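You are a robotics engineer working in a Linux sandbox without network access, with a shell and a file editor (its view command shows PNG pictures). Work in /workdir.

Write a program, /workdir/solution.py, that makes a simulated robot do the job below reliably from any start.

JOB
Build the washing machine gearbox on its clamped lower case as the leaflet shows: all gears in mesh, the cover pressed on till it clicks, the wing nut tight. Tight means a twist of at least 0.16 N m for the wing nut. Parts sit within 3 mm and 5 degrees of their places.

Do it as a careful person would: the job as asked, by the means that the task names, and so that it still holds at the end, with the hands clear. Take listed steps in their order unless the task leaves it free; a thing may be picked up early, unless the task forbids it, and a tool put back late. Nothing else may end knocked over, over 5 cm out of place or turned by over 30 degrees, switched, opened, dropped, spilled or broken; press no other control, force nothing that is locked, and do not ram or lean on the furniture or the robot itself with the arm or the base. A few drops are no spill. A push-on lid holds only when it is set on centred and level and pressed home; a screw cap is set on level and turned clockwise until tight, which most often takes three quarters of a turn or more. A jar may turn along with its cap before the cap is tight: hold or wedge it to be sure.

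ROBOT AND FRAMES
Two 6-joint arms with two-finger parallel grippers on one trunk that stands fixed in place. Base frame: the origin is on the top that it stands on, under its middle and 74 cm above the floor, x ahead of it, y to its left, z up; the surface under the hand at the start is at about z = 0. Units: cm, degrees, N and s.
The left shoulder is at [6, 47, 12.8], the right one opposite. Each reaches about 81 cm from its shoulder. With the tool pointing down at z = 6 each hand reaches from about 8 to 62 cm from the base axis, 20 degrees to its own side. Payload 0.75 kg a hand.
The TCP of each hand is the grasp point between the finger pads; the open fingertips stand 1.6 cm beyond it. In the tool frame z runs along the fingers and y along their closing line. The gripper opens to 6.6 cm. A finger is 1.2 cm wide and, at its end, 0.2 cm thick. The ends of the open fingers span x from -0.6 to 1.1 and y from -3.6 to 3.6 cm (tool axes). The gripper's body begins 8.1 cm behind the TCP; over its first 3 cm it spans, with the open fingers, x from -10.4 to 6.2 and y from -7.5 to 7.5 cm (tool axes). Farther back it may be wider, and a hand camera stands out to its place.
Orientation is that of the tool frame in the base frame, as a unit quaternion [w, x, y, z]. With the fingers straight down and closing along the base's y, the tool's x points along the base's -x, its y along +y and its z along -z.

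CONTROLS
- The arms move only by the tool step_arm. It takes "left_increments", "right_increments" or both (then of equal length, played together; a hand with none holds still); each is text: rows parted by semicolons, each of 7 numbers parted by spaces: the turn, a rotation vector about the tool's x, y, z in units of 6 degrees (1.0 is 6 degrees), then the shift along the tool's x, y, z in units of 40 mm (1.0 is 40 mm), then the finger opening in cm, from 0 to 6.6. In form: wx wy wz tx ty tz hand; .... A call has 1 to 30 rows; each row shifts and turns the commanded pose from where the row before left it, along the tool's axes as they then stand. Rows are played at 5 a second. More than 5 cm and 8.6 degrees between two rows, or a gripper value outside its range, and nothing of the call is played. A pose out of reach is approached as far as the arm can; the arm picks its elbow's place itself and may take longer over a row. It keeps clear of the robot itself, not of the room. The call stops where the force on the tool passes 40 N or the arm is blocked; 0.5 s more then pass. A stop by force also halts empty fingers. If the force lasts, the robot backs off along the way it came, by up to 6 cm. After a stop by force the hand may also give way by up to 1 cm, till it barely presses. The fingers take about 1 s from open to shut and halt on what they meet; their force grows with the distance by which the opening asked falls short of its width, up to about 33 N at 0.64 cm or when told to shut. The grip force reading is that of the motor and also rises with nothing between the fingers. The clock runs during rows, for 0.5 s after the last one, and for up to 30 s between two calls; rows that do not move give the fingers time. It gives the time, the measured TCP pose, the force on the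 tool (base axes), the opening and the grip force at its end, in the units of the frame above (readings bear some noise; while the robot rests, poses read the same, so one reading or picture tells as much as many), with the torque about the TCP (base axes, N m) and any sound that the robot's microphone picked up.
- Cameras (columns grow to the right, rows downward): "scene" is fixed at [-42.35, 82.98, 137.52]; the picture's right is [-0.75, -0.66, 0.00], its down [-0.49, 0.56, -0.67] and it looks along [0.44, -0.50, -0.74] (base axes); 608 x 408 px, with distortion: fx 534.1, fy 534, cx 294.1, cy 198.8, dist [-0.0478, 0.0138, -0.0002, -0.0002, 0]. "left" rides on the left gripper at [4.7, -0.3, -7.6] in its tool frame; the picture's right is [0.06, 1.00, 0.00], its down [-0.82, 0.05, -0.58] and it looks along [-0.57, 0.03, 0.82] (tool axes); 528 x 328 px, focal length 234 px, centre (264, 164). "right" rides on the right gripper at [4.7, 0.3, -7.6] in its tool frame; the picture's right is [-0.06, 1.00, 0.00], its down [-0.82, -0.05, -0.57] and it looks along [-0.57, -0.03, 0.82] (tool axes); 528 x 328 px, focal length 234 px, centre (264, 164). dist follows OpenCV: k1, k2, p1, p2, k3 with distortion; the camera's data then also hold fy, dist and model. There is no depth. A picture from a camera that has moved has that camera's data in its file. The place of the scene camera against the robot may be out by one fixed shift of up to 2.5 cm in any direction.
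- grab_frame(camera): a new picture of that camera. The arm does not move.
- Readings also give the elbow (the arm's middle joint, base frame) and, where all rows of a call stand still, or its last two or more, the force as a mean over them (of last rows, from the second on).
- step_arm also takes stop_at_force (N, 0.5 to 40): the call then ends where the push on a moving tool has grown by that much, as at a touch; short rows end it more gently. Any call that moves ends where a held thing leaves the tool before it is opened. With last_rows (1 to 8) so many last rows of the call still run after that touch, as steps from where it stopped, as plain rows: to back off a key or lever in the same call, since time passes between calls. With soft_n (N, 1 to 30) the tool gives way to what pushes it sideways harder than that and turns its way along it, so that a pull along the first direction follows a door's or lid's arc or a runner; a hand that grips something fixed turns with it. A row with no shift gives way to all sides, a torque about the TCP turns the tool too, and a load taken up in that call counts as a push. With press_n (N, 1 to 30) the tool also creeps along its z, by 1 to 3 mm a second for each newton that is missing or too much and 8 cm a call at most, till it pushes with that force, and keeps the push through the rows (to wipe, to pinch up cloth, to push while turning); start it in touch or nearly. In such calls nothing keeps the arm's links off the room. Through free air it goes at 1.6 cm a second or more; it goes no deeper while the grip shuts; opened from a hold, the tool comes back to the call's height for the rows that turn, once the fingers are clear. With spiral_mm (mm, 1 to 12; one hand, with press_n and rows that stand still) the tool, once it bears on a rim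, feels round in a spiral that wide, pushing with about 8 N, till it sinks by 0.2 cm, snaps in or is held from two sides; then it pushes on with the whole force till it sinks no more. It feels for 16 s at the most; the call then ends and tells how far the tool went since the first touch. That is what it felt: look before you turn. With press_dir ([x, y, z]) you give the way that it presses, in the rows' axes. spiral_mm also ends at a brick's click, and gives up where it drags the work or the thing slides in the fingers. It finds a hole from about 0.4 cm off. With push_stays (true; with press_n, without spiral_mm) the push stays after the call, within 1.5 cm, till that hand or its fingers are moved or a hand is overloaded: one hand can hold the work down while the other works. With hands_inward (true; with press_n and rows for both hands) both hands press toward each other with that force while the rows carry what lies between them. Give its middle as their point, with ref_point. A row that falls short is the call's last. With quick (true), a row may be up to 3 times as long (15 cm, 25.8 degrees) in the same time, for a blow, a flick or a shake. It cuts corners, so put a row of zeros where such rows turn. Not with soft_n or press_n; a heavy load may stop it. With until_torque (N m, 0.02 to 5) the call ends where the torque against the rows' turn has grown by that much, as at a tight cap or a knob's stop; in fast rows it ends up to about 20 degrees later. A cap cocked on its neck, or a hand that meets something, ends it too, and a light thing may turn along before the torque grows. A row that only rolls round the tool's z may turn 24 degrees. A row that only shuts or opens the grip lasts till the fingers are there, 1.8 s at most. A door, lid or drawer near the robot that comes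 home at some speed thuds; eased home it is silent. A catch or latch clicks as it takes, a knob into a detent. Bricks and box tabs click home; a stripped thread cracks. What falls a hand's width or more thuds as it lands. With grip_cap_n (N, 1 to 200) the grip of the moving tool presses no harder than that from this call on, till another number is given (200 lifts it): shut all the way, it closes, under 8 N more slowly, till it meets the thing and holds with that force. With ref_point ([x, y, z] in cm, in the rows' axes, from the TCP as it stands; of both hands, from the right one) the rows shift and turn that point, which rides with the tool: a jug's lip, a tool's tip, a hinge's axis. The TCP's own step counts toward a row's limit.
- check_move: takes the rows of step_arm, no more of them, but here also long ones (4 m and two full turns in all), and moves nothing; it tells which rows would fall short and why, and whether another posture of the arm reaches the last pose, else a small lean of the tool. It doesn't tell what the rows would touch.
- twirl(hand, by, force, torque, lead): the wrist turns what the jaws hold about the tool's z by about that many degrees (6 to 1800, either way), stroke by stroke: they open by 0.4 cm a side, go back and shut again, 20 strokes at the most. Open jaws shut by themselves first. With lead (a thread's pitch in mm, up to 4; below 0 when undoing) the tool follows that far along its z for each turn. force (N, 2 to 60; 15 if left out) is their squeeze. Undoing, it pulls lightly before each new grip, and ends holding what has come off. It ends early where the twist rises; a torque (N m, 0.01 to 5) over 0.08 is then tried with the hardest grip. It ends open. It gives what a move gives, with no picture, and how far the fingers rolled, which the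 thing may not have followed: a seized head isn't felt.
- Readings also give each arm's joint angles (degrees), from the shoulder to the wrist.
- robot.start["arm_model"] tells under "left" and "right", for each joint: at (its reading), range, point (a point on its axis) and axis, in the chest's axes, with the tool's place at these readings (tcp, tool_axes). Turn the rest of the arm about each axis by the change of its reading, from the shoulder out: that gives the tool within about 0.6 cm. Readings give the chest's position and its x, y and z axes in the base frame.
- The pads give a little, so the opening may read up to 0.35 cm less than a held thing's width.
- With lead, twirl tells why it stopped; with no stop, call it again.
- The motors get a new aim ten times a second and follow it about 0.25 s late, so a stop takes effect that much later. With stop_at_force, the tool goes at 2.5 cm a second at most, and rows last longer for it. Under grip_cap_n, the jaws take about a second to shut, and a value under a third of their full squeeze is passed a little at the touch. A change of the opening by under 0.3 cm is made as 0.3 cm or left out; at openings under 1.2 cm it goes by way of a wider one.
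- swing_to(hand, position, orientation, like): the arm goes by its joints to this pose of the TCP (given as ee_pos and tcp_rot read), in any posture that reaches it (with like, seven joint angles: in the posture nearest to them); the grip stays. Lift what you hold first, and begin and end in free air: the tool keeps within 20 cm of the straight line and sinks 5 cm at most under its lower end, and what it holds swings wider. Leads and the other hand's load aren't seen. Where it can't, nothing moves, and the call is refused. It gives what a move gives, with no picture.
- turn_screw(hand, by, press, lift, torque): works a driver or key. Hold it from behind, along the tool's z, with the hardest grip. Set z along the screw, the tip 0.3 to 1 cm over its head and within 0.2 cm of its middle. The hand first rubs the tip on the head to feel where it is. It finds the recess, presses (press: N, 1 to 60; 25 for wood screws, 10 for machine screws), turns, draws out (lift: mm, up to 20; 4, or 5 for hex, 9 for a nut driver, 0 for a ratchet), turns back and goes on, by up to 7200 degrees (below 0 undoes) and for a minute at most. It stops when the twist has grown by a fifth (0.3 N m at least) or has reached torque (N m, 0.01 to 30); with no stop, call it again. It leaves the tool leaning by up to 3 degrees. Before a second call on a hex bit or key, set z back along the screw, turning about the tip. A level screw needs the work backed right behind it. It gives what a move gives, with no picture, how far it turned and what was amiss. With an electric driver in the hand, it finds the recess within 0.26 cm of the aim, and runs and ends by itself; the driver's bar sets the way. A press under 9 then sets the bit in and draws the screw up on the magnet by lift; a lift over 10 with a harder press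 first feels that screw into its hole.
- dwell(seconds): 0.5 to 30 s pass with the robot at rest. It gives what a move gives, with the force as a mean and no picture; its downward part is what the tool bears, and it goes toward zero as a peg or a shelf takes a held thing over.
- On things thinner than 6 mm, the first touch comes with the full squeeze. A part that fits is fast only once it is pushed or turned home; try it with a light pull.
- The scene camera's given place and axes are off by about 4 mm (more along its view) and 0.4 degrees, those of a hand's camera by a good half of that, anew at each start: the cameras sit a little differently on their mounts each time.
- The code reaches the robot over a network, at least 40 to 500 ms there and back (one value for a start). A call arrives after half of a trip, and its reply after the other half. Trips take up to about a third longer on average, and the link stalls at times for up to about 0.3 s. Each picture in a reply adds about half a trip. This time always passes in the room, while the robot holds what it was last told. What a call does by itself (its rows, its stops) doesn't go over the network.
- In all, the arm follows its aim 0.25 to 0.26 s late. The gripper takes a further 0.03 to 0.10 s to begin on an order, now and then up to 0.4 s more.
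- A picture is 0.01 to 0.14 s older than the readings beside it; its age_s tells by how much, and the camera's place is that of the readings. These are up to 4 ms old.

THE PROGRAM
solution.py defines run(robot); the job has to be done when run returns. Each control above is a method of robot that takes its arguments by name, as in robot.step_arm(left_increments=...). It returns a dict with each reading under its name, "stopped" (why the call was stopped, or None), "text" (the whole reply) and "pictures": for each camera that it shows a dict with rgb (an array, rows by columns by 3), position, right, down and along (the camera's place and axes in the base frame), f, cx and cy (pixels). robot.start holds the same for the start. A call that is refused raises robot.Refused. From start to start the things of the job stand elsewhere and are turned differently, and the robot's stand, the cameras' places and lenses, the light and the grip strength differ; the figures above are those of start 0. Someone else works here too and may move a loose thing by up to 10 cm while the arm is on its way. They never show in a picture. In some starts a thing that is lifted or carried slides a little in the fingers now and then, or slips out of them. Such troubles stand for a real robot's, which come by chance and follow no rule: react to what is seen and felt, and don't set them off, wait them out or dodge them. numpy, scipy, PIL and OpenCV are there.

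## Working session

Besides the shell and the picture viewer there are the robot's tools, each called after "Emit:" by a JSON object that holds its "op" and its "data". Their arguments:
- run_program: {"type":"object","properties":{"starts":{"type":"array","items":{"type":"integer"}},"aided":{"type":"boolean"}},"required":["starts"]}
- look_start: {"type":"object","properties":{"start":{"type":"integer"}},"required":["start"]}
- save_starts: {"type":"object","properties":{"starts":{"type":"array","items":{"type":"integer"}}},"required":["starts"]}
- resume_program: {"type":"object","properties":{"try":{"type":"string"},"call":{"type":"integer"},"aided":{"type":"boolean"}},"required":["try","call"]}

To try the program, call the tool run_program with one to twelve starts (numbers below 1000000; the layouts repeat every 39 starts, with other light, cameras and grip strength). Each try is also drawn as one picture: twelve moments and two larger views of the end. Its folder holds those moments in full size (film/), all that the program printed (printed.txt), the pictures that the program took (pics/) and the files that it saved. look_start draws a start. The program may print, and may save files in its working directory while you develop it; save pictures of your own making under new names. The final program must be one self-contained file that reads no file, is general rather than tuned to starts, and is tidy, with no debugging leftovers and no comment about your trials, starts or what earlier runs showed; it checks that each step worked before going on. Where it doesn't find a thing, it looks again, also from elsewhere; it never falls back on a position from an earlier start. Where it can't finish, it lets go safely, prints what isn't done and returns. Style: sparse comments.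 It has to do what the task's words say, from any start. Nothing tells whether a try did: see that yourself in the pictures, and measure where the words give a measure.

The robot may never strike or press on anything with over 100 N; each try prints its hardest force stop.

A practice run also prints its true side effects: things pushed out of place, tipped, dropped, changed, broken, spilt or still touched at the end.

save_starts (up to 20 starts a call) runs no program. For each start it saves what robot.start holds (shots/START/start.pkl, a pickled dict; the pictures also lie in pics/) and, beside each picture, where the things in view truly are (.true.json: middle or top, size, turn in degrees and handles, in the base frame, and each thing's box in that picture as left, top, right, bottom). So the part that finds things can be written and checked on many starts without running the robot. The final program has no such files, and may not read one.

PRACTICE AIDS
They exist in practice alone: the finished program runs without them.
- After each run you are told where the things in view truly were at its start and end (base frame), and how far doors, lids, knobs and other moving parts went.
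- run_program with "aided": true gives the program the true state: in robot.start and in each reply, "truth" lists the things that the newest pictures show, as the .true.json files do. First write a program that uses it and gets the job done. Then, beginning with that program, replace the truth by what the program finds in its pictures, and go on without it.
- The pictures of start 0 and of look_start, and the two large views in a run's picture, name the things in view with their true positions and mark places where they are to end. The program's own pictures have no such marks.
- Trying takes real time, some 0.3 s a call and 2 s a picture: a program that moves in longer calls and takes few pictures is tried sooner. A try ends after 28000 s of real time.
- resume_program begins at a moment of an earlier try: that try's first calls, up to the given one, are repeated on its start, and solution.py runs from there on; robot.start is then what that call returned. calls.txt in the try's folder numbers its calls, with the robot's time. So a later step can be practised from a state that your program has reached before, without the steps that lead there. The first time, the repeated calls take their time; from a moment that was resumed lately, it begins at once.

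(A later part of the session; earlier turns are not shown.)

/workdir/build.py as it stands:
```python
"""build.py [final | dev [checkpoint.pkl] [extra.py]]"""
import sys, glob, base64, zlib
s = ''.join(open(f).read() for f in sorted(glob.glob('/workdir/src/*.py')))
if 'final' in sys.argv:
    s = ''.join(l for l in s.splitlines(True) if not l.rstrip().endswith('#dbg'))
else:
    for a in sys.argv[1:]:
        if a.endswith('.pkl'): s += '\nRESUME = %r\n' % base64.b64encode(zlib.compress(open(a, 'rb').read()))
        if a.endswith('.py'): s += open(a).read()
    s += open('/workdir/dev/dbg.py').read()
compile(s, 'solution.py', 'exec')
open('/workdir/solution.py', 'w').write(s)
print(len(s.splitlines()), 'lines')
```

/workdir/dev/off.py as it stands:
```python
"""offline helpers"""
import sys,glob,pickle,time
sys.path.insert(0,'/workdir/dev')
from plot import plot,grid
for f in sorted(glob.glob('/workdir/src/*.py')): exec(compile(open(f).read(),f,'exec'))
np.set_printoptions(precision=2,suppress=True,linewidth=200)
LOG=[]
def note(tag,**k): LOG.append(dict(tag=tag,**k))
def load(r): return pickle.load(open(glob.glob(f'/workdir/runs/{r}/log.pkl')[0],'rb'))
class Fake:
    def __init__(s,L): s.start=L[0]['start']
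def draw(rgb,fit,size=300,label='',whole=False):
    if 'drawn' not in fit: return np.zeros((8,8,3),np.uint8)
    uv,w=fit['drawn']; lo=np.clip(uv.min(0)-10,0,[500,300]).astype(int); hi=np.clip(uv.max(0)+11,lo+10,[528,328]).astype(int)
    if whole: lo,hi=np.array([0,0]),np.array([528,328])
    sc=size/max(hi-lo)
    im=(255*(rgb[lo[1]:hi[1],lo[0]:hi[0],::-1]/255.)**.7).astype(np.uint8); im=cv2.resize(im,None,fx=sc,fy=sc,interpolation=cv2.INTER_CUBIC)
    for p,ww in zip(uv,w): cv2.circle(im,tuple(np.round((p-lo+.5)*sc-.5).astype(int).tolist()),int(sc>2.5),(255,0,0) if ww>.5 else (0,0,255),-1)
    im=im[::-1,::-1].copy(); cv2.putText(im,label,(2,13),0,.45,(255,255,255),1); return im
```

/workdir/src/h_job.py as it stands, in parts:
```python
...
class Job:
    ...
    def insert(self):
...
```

View /workdir/tmp/a.png

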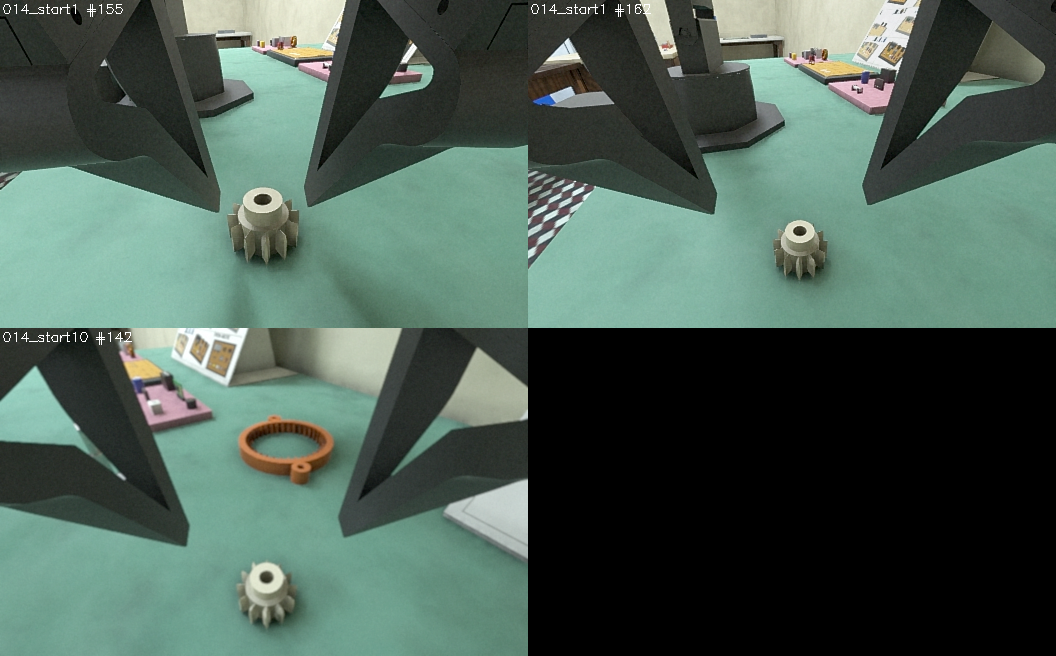

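```bash
cd /workdir && cat > tmp/h7.py <<'E'
import sys; sys.path.insert(0,'dev')
from off import *
E={'left':[],'right':[]}; S={}; N=[]
for d in sorted(glob.glob('runs/%s_*'%sys.argv[1])):
    L=load(d[5:]); last={}
    for e in L:
        if e['tag']=='view': last[e['arm']]=e['error']
        if e['tag']=='fit' and 'rel' in e and e['fit']['score']>.45 and e['kind'][:4] in('seat','gear'): S.setdefault(e['kind'],[]).append(np.r_[e['rel'],e['fit']['score']])
    for k in E: E[k].append(last[k])
for k in E: print(k,np.mean(E[k],0),'\n  sd',np.std(E[k],0))
for k,v in S.items(): v=np.array(v); print(k,len(v),np.median(v,0),1.48*np.median(abs(v-np.median(v,0)),0),'min %.2f'%v[:,-1].min())
E
python3 tmp/h7.py 014; grep -h "^\[.*held" runs/014_*/say.txt | wc -l; for k in "planet carrier" "planet gear" "sun gear" "ring gear" cover "belt pulley" "wing nut"; do grep -h -A4 "grasp $k" runs/014_*/say.txt | grep '\] held' | sed 's/.*{T \[//; s/\].*//' | awk -v k="$k" '{s+=$3; q+=$3*$3; n++} END{printf "%s z %.2f sd %.2f; ",k,s/n,sqrt(q/n-s*s/n/n)}'; done
```

```text
left [ 0.29  0.42 -0.11 -0.47  0.18  0.94 -0.08 -0.07 -0.04  0.03 -0.06 -0.26 -0.14 -0.11  0.36 -0.53 -0.13] 
  sd [0.66 0.52 0.69 1.36 1.26 2.6  0.09 0.06 0.13 0.16 0.12 0.22 0.25 0.2  0.14 0.26 0.07]
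right [ 0.13  0.51 -0.43  0.16 -0.3  -0.6  -0.03 -0.07  0.06  0.1   0.01 -0.31  0.01 -0.37  0.44 -0.4  -0.24] 
  sd [0.93 0.43 0.42 2.24 1.37 1.36 0.12 0.1  0.1  0.17 0.08 0.13 0.24 0.27 0.21 0.14 0.08]
gearbox 413 [ 0.   -0.03  0.01  0.    0.   -0.01  0.75] [0.22 0.24 0.12 0.03 0.03 0.05 0.06] min 0.45
seated square drive 36 [ 0.21  0.16  0.3  -0.    0.01  0.04  0.73] [0.54 0.34 0.86 0.02 0.02 0.03 0.09] min 0.57
seated planet carrier 12 [ 0.29  0.01  0.19 -0.01  0.02 -0.    0.7 ] [0.48 0.47 0.27 0.03 0.02 0.04 0.05] min 0.64
seated planet gear 42 [ 0.38  0.01  0.23 -0.02 -0.05  0.24  0.68] [0.38 0.46 2.06 0.02 0.02 0.04 0.05] min 0.56
seated sun gear shaft 9 [ 0.46 -0.1  -0.9   0.   -0.01  0.15  0.61] [0.1  0.1  4.26 0.01 0.02 0.03 0.07] min 0.54
seated ring gear 7 [ 0.18  0.04 -0.01  0.    0.01  0.02  0.77] [0.08 0.41 0.09 0.   0.02 0.01 0.05] min 0.62
seated cover 6 [-0.06  0.28 -0.32  0.01 -0.    0.05  0.82] [0.54 0.76 0.4  0.03 0.01 0.02 0.04] min 0.74
seated belt pulley 6 [ 0.12 -0.49 -0.5   0.01  0.   -0.02  0.85] [0.78 0.22 0.   0.   0.01 0.02 0.04] min 0.79
seated wing nut 78 [-0.42  0.46  1.91 -0.04  0.02 -0.05  0.77] [0.37 0.67 1.57 0.03 0.03 0.03 0.05] min 0.64
130
planet carrier z -0.03 sd 0.03; planet gear z -0.08 sd 0.07; sun gear z 0.04 sd 0.07; ring gear z 0.02 sd 0.04; cover z -0.01 sd 0.05; belt pulley z -0.02 sd 0.06; wing nut z 0.04 sd 0.04; 
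```

```bash
cd /workdir && wc -l src/*.py dev/*.py build.py && cat src/a_geom.py src/b_shape.py src/c_parts.py
```

```text
    94 src/a_geom.py
   108 src/b_shape.py
   195 src/c_parts.py
   212 src/d_view.py
   188 src/e_arm.py
   134 src/f_bench.py
    73 src/g_plan.py
   471 src/h_job.py
    13 dev/crop.py
    67 dev/dbg.py
    26 dev/e1.py
    13 dev/e2.py
    30 dev/e3.py
    20 dev/e4.py
    36 dev/e5.py
    22 dev/e6.py
    11 dev/e7.py
     6 dev/ed.py
   159 dev/explib.py
   112 dev/geo.py
    55 dev/models.py
    14 dev/mont.py
    19 dev/off.py
    26 dev/plot.py
    14 dev/show.py
    34 dev/x1.py
    13 build.py
  2165 total
import itertools

import cv2
import numpy as np
from scipy.spatial import ConvexHull
from scipy.spatial.transform import Rotation

# ---------------------------------------------------------------- poses (cm, degrees)

UP = np.array([0., 0., 1.])
DOWN = np.diag([-1., 1., -1.])
TIP = np.array([0.35, 0., 1.56])  # midway between the fingertips, in the tool frame
norm, inv = np.linalg.norm, np.linalg.inv


def rot(v):
    return cv2.Rodrigues(np.radians(np.asarray(v, float)))[0]


def unrot(R):
    return Rotation.from_matrix(R).as_rotvec(degrees=True)


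def rx(a):
    return rot([a, 0, 0])


def ry(a):
    return rot([0, a, 0])


def rz(a):
    return rot([0, 0, a])


def frame(p=(0, 0, 0), R=np.eye(3)):
    T = np.eye(4)
    T[:3, :3], T[:3, 3] = R, p
    return T


def upright(p, yaw=0.0):
    return frame(p, rz(yaw))


def apply(T, P):
    return np.asarray(P, float) @ T[:3, :3].T + T[:3, 3]


def nudge(T, d):
    return T @ frame(d[3:], rot(d[:3]))


def gap(A, B):
    """The turn and shift, in A's axes, that lead from A to B."""
    D = inv(A) @ B
    return np.r_[unrot(D[:3, :3]), D[:3, 3]]


def raised(T, dz):
    return frame([0, 0, dz]) @ T


def bearing(v):
    return np.degrees(np.arctan2(v[1], v[0]))


def heading(a):
    return rz(a)[:, 0]


def yaw_of(T):
    return bearing([T[0, 0] + T[1, 1], T[1, 0] - T[0, 1]])


def acos(x):
    return np.degrees(np.arccos(np.clip(x, -1, 1)))


def tilt_of(T):
    return acos(T[2, 2])


def wrap(a, period=360.0):
    return (a + period / 2) % period - period / 2


def unit(v):
    return v / (norm(v, axis=-1, keepdims=True) + 1e-12)


def camera_frame(picture):
    axes = np.c_[picture['right'], picture['down'], picture['along']]
    return frame(picture['position'], Rotation.from_matrix(axes).as_matrix())


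# ---------------------------------------------------------------- shapes

class Shape:
    """A rigid part made of upright tubes and convex blocks, with points along its edges."""

    def __init__(self, step=0.25):
        self.step = step
        self.rows, self.tubes, self.blocks, self.sides = [], [], [], []

    def add(self, P, T, n1=0.0, n2=0.0):
        self.rows.append(np.hstack([np.broadcast_to(v, P.shape) for v in (P, T, n1, n2)]))

    def count(self, length):
        return max(1, int(round(length / self.step)))

    def circle(self, r, z, x=0.0, y=0.0):
        n = max(12, self.count(2 * np.pi * r))
        a = 2 * np.pi * (np.arange(n) + 0.5) / n
        c, s = np.cos(a), np.sin(a)
        self.add(np.c_[x + r * c, y + r * s, z + 0 * a], np.c_[-s, c, 0 * a])

    def line(self, a, b, n1=0.0, n2=0.0):
        """With two face normals, the line counts only where it is an outline."""
        a, b = np.array(a, float), np.array(b, float)
        n = self.count(norm(b - a))
        self.add(a + np.outer((np.arange(n) + 0.5) / n, b - a), unit(b - a), n1, n2)

    def square(self, half, z):
        for k in range(4):
            self.line(rz(90 * k) @ [half, -half, z], rz(90 * k) @ [half, half, z])

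    def tube(self, r, z0, z1, bore=0.0, x=0.0, y=0.0, show='top foot side bore'):
        self.tubes.append([x, y, r, bore, z0, z1])
        if 'top' in show:
            self.circle(r, z1, x, y)
        if 'foot' in show:
            self.circle(r, z0, x, y)
        if 'bore' in show and bore:
            self.circle(bore, z1, x, y)
        if 'side' in show:
            n = self.count(z1 - z0)
            self.sides += [[x, y, z0 + (z1 - z0) * (k + 0.5) / n, r] for k in range(n)]

    def block(self, corners, crease=None):
        """crease: least angle between two faces for their edge to show; None for no edges."""
        V = np.array(corners, float)
        hull = ConvexHull(V)
        E = hull.equations
        self.blocks.append(np.unique(E.round(5), axis=0))
        if crease is None:
            return
        for i, others in enumerate(hull.neighbors):
            for j in others[others > i]:
                cos = E[i, :3] @ E[j, :3]
                a, b = V[np.intersect1d(hull.simplices[i], hull.simplices[j])]
                if cos > 0.9995 or norm(a - b) < 0.5 * self.step:
                    continue
                self.line(a, b, *(() if cos < np.cos(np.radians(crease)) else (E[i, :3], E[j, :3])))

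    def done(self):
        self.rows = np.vstack(self.rows + [np.zeros((0, 12))])
        self.tubes = np.array(self.tubes).reshape(-1, 6)
        self.sides = np.array(self.sides).reshape(-1, 4)
        self.first = np.cumsum([0] + [len(b) for b in self.blocks[:-1]])
        self.planes = np.vstack(self.blocks) if self.blocks else None
        return self

    def hides(self, eye, P, margin=-0.02):
        """Which of the points P lie behind this shape, grown by margin, as seen from eye."""
        D = P - eye
        hidden = np.zeros(len(P), bool)
        if len(self.tubes):
            x, y, r, bore, z0, z1 = self.tubes.T[:, :, None]
            dz = np.where(abs(D[:, 2]) < 1e-9, 1e-9, D[:, 2])
            ta, tb = (z0 - margin - eye[2]) / dz, (z1 + margin - eye[2]) / dz
            a = D[:, 0] ** 2 + D[:, 1] ** 2 + 1e-12
            mid = ((x - eye[0]) * D[:, 0] + (y - eye[1]) * D[:, 1]) / a
            miss = (x - eye[0]) ** 2 + (y - eye[1]) ** 2 - a * mid ** 2
            outer = np.sqrt(np.maximum((r + margin) ** 2 - miss, 0) / a)
            inner = np.sqrt(np.maximum((bore - margin) ** 2 * (bore > 0) - miss, 0) / a)
            lo = np.maximum(np.maximum(np.minimum(ta, tb), mid - outer), 0)
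            hi = np.minimum(np.minimum(np.maximum(ta, tb), mid + outer), 1)
            hidden |= ((lo < hi) & ((lo < mid - inner) | (hi > mid + inner))).any(0)
        if self.planes is not None:
            slope = self.planes[:, :3] @ D.T
            slope[abs(slope) < 1e-9] = 1e-9
            t = (margin - self.planes[:, :3] @ eye - self.planes[:, 3])[:, None] / slope
            lo = np.maximum.reduceat(np.where(slope < 0, t, 0), self.first)
            hi = np.minimum.reduceat(np.where(slope > 0, t, 1), self.first)
            hidden |= (np.maximum(lo, 0) < np.minimum(hi, 1)).any(0)
        return hidden

    def edges(self, eye):
        """All edge points with their directions, and which of them show from eye."""
        P, T, n1, n2 = np.hsplit(self.rows, 4)
        on = (n1 * (eye - P)).sum(1) * (n2 * (eye - P)).sum(1) <= 0
        if len(self.sides):
            C, r = self.sides[:, :3], self.sides[:, 3:]
            v = (eye - C) * [1, 1, 0]
            cos = np.minimum(r / (norm(v, axis=1, keepdims=True) + 1e-9), 1)
            out, across = r * cos * unit(v), r * np.sqrt(1 - cos ** 2) * np.cross(UP, unit(v))
            P = np.vstack([P, C + out + across, C + out - across])
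            T = np.vstack([T, np.tile(UP, (2 * len(C), 1))])
            on = np.r_[on, cos[:, 0] < 0.6, cos[:, 0] < 0.6]
        on[on] = ~self.hides(eye, P[on])
        return P, T, on


def box(x, y, z0, z1):
    return [[a, b, z] for a in (x, -x) for b in (y, -y) for z in (z0, z1)]


def add_teeth(s, count, root, tip, root_half, tip_half):
    ridge = [[r, 0, z] for r in (root, tip) for z in (0, 1.6)]
    flanks = [[r, k * w, z] for r, w in ((root, root_half), (tip, tip_half))
              for k in (1, -1) for z in (0.4, 1.2)]
    for k in range(count):
        s.block(np.array(ridge + flanks) @ rz(360 * k / count).T, crease=100)


def case_shape(whole):
    s = Shape()
    s.tube(5.5, 1.6, 3.0, 4.38)
    s.tube(5.5, 1.6, 2.2, show='')
    s.circle(4.38, 2.2)
    s.tube(0.295, 2.85, 4.12)
    if whole:
        s.block(box(8.39, 6.38, 0.05, 0.95), crease=120)
        for k in (1, -1):
            s.tube(0.29, 3.0, 5.53, x=6.3 * k)
            s.block(np.add(box(1.0, 0.895, 0.95, 3.0), [6.2 * k, 0, 0]))
            s.line([7.2 * k, -0.5, 3.0], [7.2 * k, 0.5, 3.0])
            for j in (1, -1):
                s.circle(0.414, 1.16, 7.7 * k, 5.7 * j)
                s.line([5.6 * k, 0.895 * j, 3.0], [6.8 * k, 0.895 * j, 3.0])
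    return s.done()


def drive_shape(whole):
    s = Shape(0.12)
    s.tube(0.295, 0.62, 1.89)
    if whole:
        s.block(box(0.818, 0.818, 0, 0.62), crease=60)
    return s.done()


def carrier_shape(whole):
    s = Shape(0.2)
    s.tube(4.2, 0, 0.78, 1.2, show='top foot side')
    if whole:
        s.square(0.824, 0.78)
        for k in range(4):
            s.block(np.add(box(0.24, 1.3, 0, 0.78), [1.064, 0, 0]) @ rz(90 * k).T)
            s.tube(0.393, 0.78, 3.0, 0, *3.01 * heading(90 * k)[:2])
    return s.done()


def planet_shape(whole):
    s = Shape(0.12)
    s.tube(1.19, 0, 1.6, show='top')
    s.tube(0.885, 1.6, 2.4, 0.4, show='top side bore')
    if whole:
        add_teeth(s, 12, 1.0, 1.69, 0.24, 0.04)
    return s.done()


def sun_shape(whole):
    s = Shape(0.12)
    s.tube(1.2, 0, 1.6, show='top')
    s.tube(0.598, 1.6, 4.55)
    s.tube(0.392, 4.55, 6.8, show='side foot')
    s.tube(0.392, 6.8, 7.8, show='side foot')
    s.tube(0.325, 7.8, 8.0, show='top')
    if whole:
        add_teeth(s, 12, 1.0, 1.71, 0.25, 0.06)
    return s.done()


def blank(r, height, bore=0.0):
    """A disc that only hides what lies behind it."""
    s = Shape()
    s.tube(r, 0, height, bore, show='')
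    return s.done()


def ears_shape(height):
    s = Shape(0.15)
    for x in (6.3, -6.3):
        s.tube(0.9, 0, height, 0.417, x, show='top side bore')
    return s.done()


def ring_shape(whole):
    s = Shape()
    s.tube(5.486, 0, 1.6, 4.774)
    if whole:
        add_teeth(s, 36, 4.82, 4.3, 0.273, 0.097)
        for x in (6.3, -6.3):
            s.tube(0.897, 0, 1.6, 0.418, x)
    return s.done()


def cover_shape(whole):
    s = Shape(0.2)
    s.tube(5.485, 0, 1.3)
    s.tube(1.397, 1.3, 2.7, 0.619)
    if whole:
        for x in (6.3, -6.3):
            s.tube(0.9, 0, 0.7, 0.417, x)
        for a, y in itertools.product(range(30, 360, 60), (0.1, -0.1)):
            s.line(rz(a) @ [2.5, y, 1.35], rz(a) @ [4.8, y, 1.35])
    return s.done()


def pulley_shape(whole):
    s = Shape(0.2)
    s.tube(4.5, 0, 1.15, 3.385, show='top foot bore')
    s.tube(4.5, 0, 0.6, show='')
    s.circle(3.385, 0.6)
    s.tube(1.49, 0.6, 2.2, 0.412)
    return s.done()


def nut_shape(whole):
    s = Shape(0.12)
    s.tube(0.85, 0, 1.2, 0.42)
    if whole:
        wing = (0.68, 0.08), (1.3, 0.37), (2.05, 1.21), (2.05, 2.19), (1.43, 2.19), (0.68, 1.03)
        for k in (1, -1):
            s.block([[k * x, y, z] for x, z in wing for y in (0.168, -0.168)], crease=70)
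    return s.done()


def finger_shape(width):
    """Both fingers in the tool frame; their outlines near the tips are the only edges."""
    s = Shape(0.1)
    blade = [[0.82, 0.04, 1.56], [-0.1, 0.04, 1.56], [0.82, 0.2, 1.56], [-0.1, 0.2, 1.56],
             [2.03, 0.56, -4.05], [1.97, 2.6, -4.05], [-2.83, 0.72, -7.15], [-2.83, 2.8, -7.15],
             [1.57, 0.8, -7.15], [1.57, 2.9, -7.15]]
    profile = (2.03, -4.05), (2.62, -4.6), (2.77, -4.95), (2.67, -5.45), (2.32, -5.9), (1.87, -6.05)
    knuckle = [[x, y - 0.09 * z, z] for x, z in profile for y in (0.24, 2.03)]
    outline = [[-1.15, 0.31, -1.845], [-0.08, 0.04, 1.53], [0.82, 0.065, 1.57],
               [0.82, 0.2, 1.57], [1.34, 1.32, -1.0]]
    for k in (1, -1):
        a, b, c = ((np.array(v) + [0, width / 2, 0]) * [1, k, 1] for v in (blade, knuckle, outline))
        s.block(a)
        s.block(b)
        for i in (0, 1, 3):
            s.line(c[i], c[i + 1])
    return s.done()


class Kind:
    """period: its symmetry in degrees. least: the share of its edges that a sighting must show.
    faces: circles (radius, height) on its flat tops. tint: their log red/green, blue/green and
    brightness against the bench, and the spread of each."""

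    def __init__(self, name, build, radius, height, period, least, faces, tint):
        self.name, self.radius, self.height, self.period, self.least = name, radius, height, period, least
        self.shape, self.round = build(True), build(False)
        self.level, self.ears = faces[0][1], None
        self.skin = np.array([r * heading(a) + z * UP for r, z in faces for a in range(15, 360, 30)])
        self.around = np.array([(radius + 0.6) * heading(a) for a in range(0, 360, 20)])
        self.tint = np.reshape(tint, (2, 3))

    def handling(self, width, holds, seat, entries):
        """holds: fingertip places, each with the way the hand faces. seat: the height of its foot in
        the gearbox. entries: the heights above that at which it goes onto something."""
        self.width, self.holds, self.seat, self.entries = width, holds, seat, entries


def by_the_hub(z):
    return [(z * UP, a) for a in range(0, 360, 15)]


GREY = 0.5, 0.2, 0.3, 0.2, 0.2, 0.9
CASE = Kind('lower case', case_shape, 10.5, 5.4, 180, 0.62, [(4.95, 3.0), (3.0, 2.2)], GREY)
DRIVE = Kind('square drive', drive_shape, 1.2, 1.9, 90, 0.4, [(0.55, 0.62)], GREY)
CARRIER = Kind('planet carrier', carrier_shape, 4.2, 3.1, 90, 0.56, [(3.8, 0.78), (1.9, 0.78)],
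               (0.65, -0.5, 0.3, 0.22, 0.35, 0.9))
PLANET = Kind('planet gear', planet_shape, 1.7, 2.4, 30, 0.39, [(0.65, 2.4)], (0.55, 0.05, 0.5, 0.2, 0.2, 0.5))
SUN = Kind('sun gear shaft', sun_shape, 1.7, 8.0, 30, 0.4, [(0.9, 1.6)], (0.45, 0.2, 0.0, 0.22, 0.2, 1.2))
RING = Kind('ring gear', ring_shape, 7.2, 1.6, 180, 0.4, [(5.13, 1.6)], (1.25, -0.45, -0.1, 0.5, 0.6, 1.0))
COVER = Kind('cover', cover_shape, 7.2, 2.7, 180, 0.62, [(5.0, 1.3), (3.0, 1.3)], GREY)
PULLEY = Kind('belt pulley', pulley_shape, 4.5, 2.2, 1, 0.58, [(4.0, 1.15), (1.0, 2.2)],
              (0.5, 0.25, -0.75, 0.2, 0.2, 0.55))
NUT = Kind('wing nut', nut_shape, 2.1, 2.2, 180, 0.48, [(0.64, 1.2)], (0.7, -0.9, 0.1, 0.3, 0.65, 1.0))

RING.ears = [(ears_shape(1.6), frame()), (blank(5.6, 1.65, 4.3), frame())]
COVER.ears = [(ears_shape(0.7), frame()), (blank(5.6, 1.35), frame())]
CARRIER.handling(5.04, [(2.128 * heading(a) + 1.15 * UP, a + b) for a in range(45, 360, 90) for b in (0, 180)],
                 2.2, [1.95, 0.65])
PLANET.handling(1.77, by_the_hub(1.75), 3.0, [2.3])
SUN.handling(1.2, by_the_hub(3.0), 3.0, [2.4, 1.6])
RING.handling(1.19, [(4.89 * heading(a) + 0.55 * UP, a + 2 * wrap(a, 180)) for a in range(45, 360, 90)],
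              3.0, [8.0, 2.6, 1.6])
COVER.handling(2.79, by_the_hub(1.6), 4.6, [6.4, 3.0, 1.0])
PULLEY.handling(2.98, by_the_hub(1.0), 7.6, [3.4])
NUT.handling(1.7, [(0.35 * UP, 0), (0.35 * UP, 180)], 9.8, [1.2])
ORDER = [CARRIER] + [PLANET] * 4 + [SUN, RING, COVER, PULLEY, NUT]
KINDS = CASE, RING, COVER, PULLEY, CARRIER, PLANET, NUT, SUN
```

```bash
cd /workdir && cat src/d_view.py
```

```text
# ---------------------------------------------------------------- pictures

class Fit:
    """A pose, how well the picture pins it down, and the share of the model's edges that were found."""

    def __init__(self, pose, information=None, score=0.0, length=0.0):
        self.pose, self.information, self.score, self.length = pose, information, score, length


class View:
    """One picture of a hand camera. A body is a list of shapes, each with its pose in the body."""

    def __init__(self, picture, arm):
        self.arm, self.q, self.width = arm, arm.q, arm.width
        self.f, self.centre = picture['f'], np.array([picture['cx'], picture['cy']]) - 0.5
        self.rgb = picture['rgb'].astype(np.float32)
        self.size = np.array(self.rgb.shape[1::-1])
        self.fingers = finger_shape(self.width)
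        self.screens = []
        self.place()
        smooth = cv2.GaussianBlur(20 * np.sqrt(self.rgb + 10), (0, 0), 0.6)
        self.gx, self.gy = (cv2.Scharr(smooth, -1, *d) / 32 for d in ((1, 0), (0, 1)))
        xx, xy, yy = ((a * b).sum(2) for a, b in itertools.combinations_with_replacement((self.gx, self.gy), 2))
        self.faint = max(2.0, 2.6 * np.sqrt(np.percentile(xx + yy, 40)))
        strength = (xx + yy) / (xx + yy + (1.3 * self.faint) ** 2)
        self.slants = np.stack([
            cv2.GaussianBlur(((c * c * xx + 2 * c * s * xy + s * s * yy) / (xx + yy + 1e-3)) ** 4 * strength, (0, 0), 1.0)
            for c, s, _ in (heading(a).astype(np.float32) for a in range(0, 180, 15))])
        red, green, blue = np.log(cv2.GaussianBlur(self.rgb, (0, 0), 0.8) + 3).transpose(2, 0, 1)
        self.colour = np.dstack([red - green, blue - green, green])

    def place(self):
        self.tool = self.arm.tool(self.q)
        self.camera = self.tool @ self.arm.mount()
        self.eye = self.camera[:3, 3]

    def pixels(self, P):
        C = (P - self.eye) @ self.camera[:3, :3]
        return self.centre + self.f * C[..., :2] / np.maximum(C[..., 2:], 0.1)

    def on_level(self, uv, z):
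        ray = np.concatenate([(uv - self.centre) / self.f, 1 + 0 * uv[..., :1]], -1) @ self.camera[:3, :3].T
        return self.eye + ray * (z - self.eye[2]) / np.minimum(ray[..., 2:], -0.05)

    def shows(self, P):
        uv = self.pixels(P)
        on = ((uv > 3) & (uv < self.size - 4)).all(1)
        for shape, T in [(self.fingers, self.tool)] + self.screens:
            on[on] = ~shape.hides(apply(inv(T), self.eye), apply(inv(T), P[on]), 0.15)
        return on

    def outline(self, body, T, screened=True):
        """The body's edge points that show, in its frame, each with the piece of edge it stands for."""
        eye = apply(inv(T), self.eye)
        points, pieces = [], []
        for i, (shape, at) in enumerate(body):
            P, D, on = shape.edges(apply(inv(at), eye))
            P, D = apply(at, P), shape.step * D @ at[:3, :3].T
            for other, there in body[:i] + body[i + 1:]:
                on[on] = ~other.hides(apply(inv(there), eye), apply(inv(there), P[on]))
            if screened:
                on[on] = self.shows(apply(T, P[on]))
            points.append(P[on])
            pieces.append(D[on])
        return np.vstack(points), np.vstack(pieces)

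    def project(self, P, D, T):
        uv = self.pixels(apply(T, P))
        along = self.pixels(apply(T, P + D)) - uv
        return uv, unit(along)[:, ::-1] * [-1, 1], np.minimum(norm(along, axis=1) / 4, 1)

    def crossings(self, uv, normal, sigma):
        """For each point, the way to the picture's edge across it, and how sure that is."""
        steps = np.arange(-np.ceil(6 * sigma) - 1, np.ceil(6 * sigma) + 2) / 2
        Q = (uv[:, None] + steps[:, None] * normal[:, None]).astype(np.float32)
        gx, gy = (cv2.remap(g, Q[..., 0], Q[..., 1], cv2.INTER_CUBIC) for g in (self.gx, self.gy))
        nx, ny = normal.T[:, :, None, None]
        across, along = norm(gx * nx + gy * ny, axis=2), norm(gy * nx - gx * ny, axis=2)[:, 1:-1]
        a, b, c = across[:, :-2], across[:, 1:-1], across[:, 2:]
        peak = (b > a) & (b >= c)
        at = steps[1:-1] + 0.25 * peak * (a - c) / np.minimum(a - 2 * b + c, -1e-6)
        odds = peak * b ** 4 / (b ** 4 + self.faint ** 4)
        odds = odds * np.exp(-(2 * along / (b + 1e-6)) ** 2 - 0.5 * (at / sigma) ** 2)
        total = odds.sum(1)
        return (odds * at).sum(1) / (total + 1e-9), 1.3 * total / (total + 0.3)

    def search(self, body, poses, reach, screened=True):
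        """The poses, each slid sideways by up to reach pixels to where it matches best; best first."""
        slants = np.pad(self.slants, ((0, 0), (reach, reach), (reach, reach)))
        found = []
        for T in poses:
            P, D = self.outline(body, T, screened)
            if len(P) < 10:
                continue
            uv, normal, weight = self.project(P, D, T)
            bins = np.round(bearing(normal.T) / 15).astype(int) % 12
            corner = np.clip(np.round(uv), 0, self.size - 1).astype(int)
            votes = sum(w * slants[k, v:v + 2 * reach + 1, u:u + 2 * reach + 1]
                        for k, (u, v), w in zip(bins, corner, weight)) / (weight.sum() + 2)
            row, column = np.unravel_index(votes.argmax(), votes.shape)
            middle = apply(T, P.mean(0))
            shift = self.on_level(self.pixels(middle) + [column - reach, row - reach], middle[2]) - middle
            found.append((votes.max(), frame(shift) @ T))
        return [T for _, T in sorted(found, key=lambda pair: -pair[0])]

    def fit(self, body, T, expected, covariance, sigmas=(2.2, 1.5, 1.0, 0.7, 0.6), screened=True):
        prior = inv(covariance)
        for k, sigma in enumerate(np.repeat(sigmas, 3)):
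            if k % 4 == 0:
                P, D = self.outline(body, T, screened)
                if len(P) < 10:
                    return Fit(T)
            uv, normal, weight = self.project(P, D, T)
            way, sure = self.crossings(uv, normal, sigma)
            J = np.array([((self.pixels(apply(nudge(T, 1e-3 * e), P)) - uv) * normal).sum(1)
                          for e in np.eye(6)]) / 1e-3
            weighted = J * weight * sure / sigma ** 2
            information = weighted @ J.T
            T = nudge(T, np.linalg.solve(information + prior, weighted @ way + prior @ gap(T, expected)))
        fit = Fit(T, information, weight @ sure / (weight.sum() + 1), 4 * weight.sum())
        fit.drawn = uv, sure #dbg
        return fit

    def eared(self, kind, T):
        """Ear edges that are found where this pose has them, less those that are not."""
        P, D = self.outline(kind.ears, T)
        if len(P) < 5:
            return 0.0
        uv, normal, weight = self.project(P, D, T)
        return weight @ (self.crossings(uv, normal, 0.8)[1] - 0.35)

    def by_ears(self, kind, T, span=90):
        """Teeth and ribs repeat; only the ears tell how a ring or a cover is turned."""
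        turns = [a for a in range(-120, 121, 10 if kind is RING else 60) if -span < a <= span]
        return T @ frame(R=rz(max(turns, key=lambda a: self.eared(kind, T @ frame(R=rz(a))) + 3 * (a == 0))))

    def match(self, kind, T, covariance):
        """Find a part near T: first its round edges, then how it is turned, then all of it."""
        spread = np.sqrt(np.diag(covariance))
        scale = self.f / norm(T[:3, 3] - self.eye)
        reach = int(np.clip(2.5 * max(spread[3:5]) * scale + 3, 6, 36))
        step = 1.5 * self.f / (scale ** 2 * kind.radius)
        depths = step * np.arange(-int(2 * spread[5] / step), int(2 * spread[5] / step) + 1)
        plain, whole = [(kind.round, frame())], [(kind.shape, frame())]
        turn = max(1.0, min(kind.period / 6, 110 / (scale * kind.radius)))
        span = min(kind.period / 2, max(15, 3 * spread[2]))
        fits = []
        for start in self.search(plain, [raised(T, dz) for dz in depths], reach)[:1]:
            start = self.fit(plain, start, T, covariance, (2.2, 1.2)).pose
            turned = [start @ frame(R=rz(a)) for a in np.arange(-span, span, turn)]
            starts = self.search(whole, turned, 2)[:2] if span < 30 or not kind.ears else []
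            for start in starts + (self.search(kind.ears, turned, 2)[:2] + [start] if kind.ears else []):
                Z = rz(yaw_of(inv(T) @ start))
                both = np.kron(np.eye(2), Z)
                loose = both.T @ covariance @ both + np.diag([0, 0, 25, 0, 0, 0])
                fits.append(self.fit(whole, start, T @ frame(R=Z), loose, (1.5, 1.0, 0.7, 0.6)))

        def merit(fit):
            if not kind.ears:
                return fit.score
            return fit.score + 0.02 * self.eared(kind, fit.pose) - 0.06 * (abs(yaw_of(inv(T) @ fit.pose)) > 5 + spread[2])

        return max(fits or [Fit(T)], key=merit)

    def bench_colour(self):
        """The commonest hue of the picture beside the fingers, and its brightness."""
        uv = np.mgrid[4:self.size[0] - 4:5, 4:self.size[1] - 4:5].reshape(2, -1).T
        uv = uv[self.shows(self.on_level(uv, 0))]
        colours = self.colour[uv[:, 1], uv[:, 0]]
        near = norm(colours[::20, None, :2] - colours[:, :2], axis=2) < 0.1
        return np.median(colours[near[near.sum(1).argmax()]], axis=0)

    def likeness(self, tint):
        return np.exp(-0.5 * (((self.colour - self.arm.bench - tint[0]) / tint[1]) ** 2).sum(2) ** 2)

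    def sample(self, layer, P):
        uv = np.clip(np.round(self.pixels(P)), 0, self.size - 1).astype(int)
        return layer[uv[..., 1], uv[..., 0]]

    def candidates(self, kinds):
        """Places on the bench that have a part's colour, with the bench's colour round them."""
        grid = np.mgrid[0:self.size[1]:2, 0:self.size[0]:2][::-1].transpose(1, 2, 0)
        clear = self.shows(self.on_level(grid, 0).reshape(-1, 3)).reshape(grid.shape[:2])
        clear = np.kron(clear, np.ones((2, 2), np.float32))
        bench = clear * self.likeness([[0, 0, -0.2], [0.25, 0.25, 1.2]])
        for kind in kinds:
            like = clear * self.likeness(kind.tint)
            skip = 1 if kind.radius < 3 else 2
            places = self.on_level(grid[::skip, ::skip], kind.level).reshape(-1, 3) * [1, 1, 0]
            places = places[norm(places - self.eye, axis=1) < 2 * self.eye[2]]
            score = np.ones(len(places))
            for layer, points in ((like, kind.skin), (bench, kind.around)):
                hits, seen = self.sample(np.dstack([layer, clear]), places[:, None] + points).mean(1).T
                score = score * hits / np.maximum(seen, 0.6)
                places, score = places[score > 0.3], score[score > 0.3]
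            for _ in range(6 if kind.radius < 3 else 2):
                if len(score):
                    best = places[score.argmax()]
                    self.colour_score = score.max() #dbg
                    yield kind, best
                    apart = norm(places - best, axis=1) > 1.3 * kind.radius
                    places, score = places[apart], score[apart]

    def coloured(self, kind, T):
        """The share of the part's top that has its hue; the hand's shadow may darken it."""
        P = apply(T, kind.skin)
        on = self.shows(P) & ~kind.shape.hides(apply(inv(T), self.eye), kind.skin)
        shade = 3 if norm(T[:3, 3] - self.eye) < 20 else 1
        like = self.likeness(kind.tint * [[1, 1, 1], [1, 1, shade]])
        return self.sample(like, P[on]).sum() / max(on.sum(), len(on) / 3)
```

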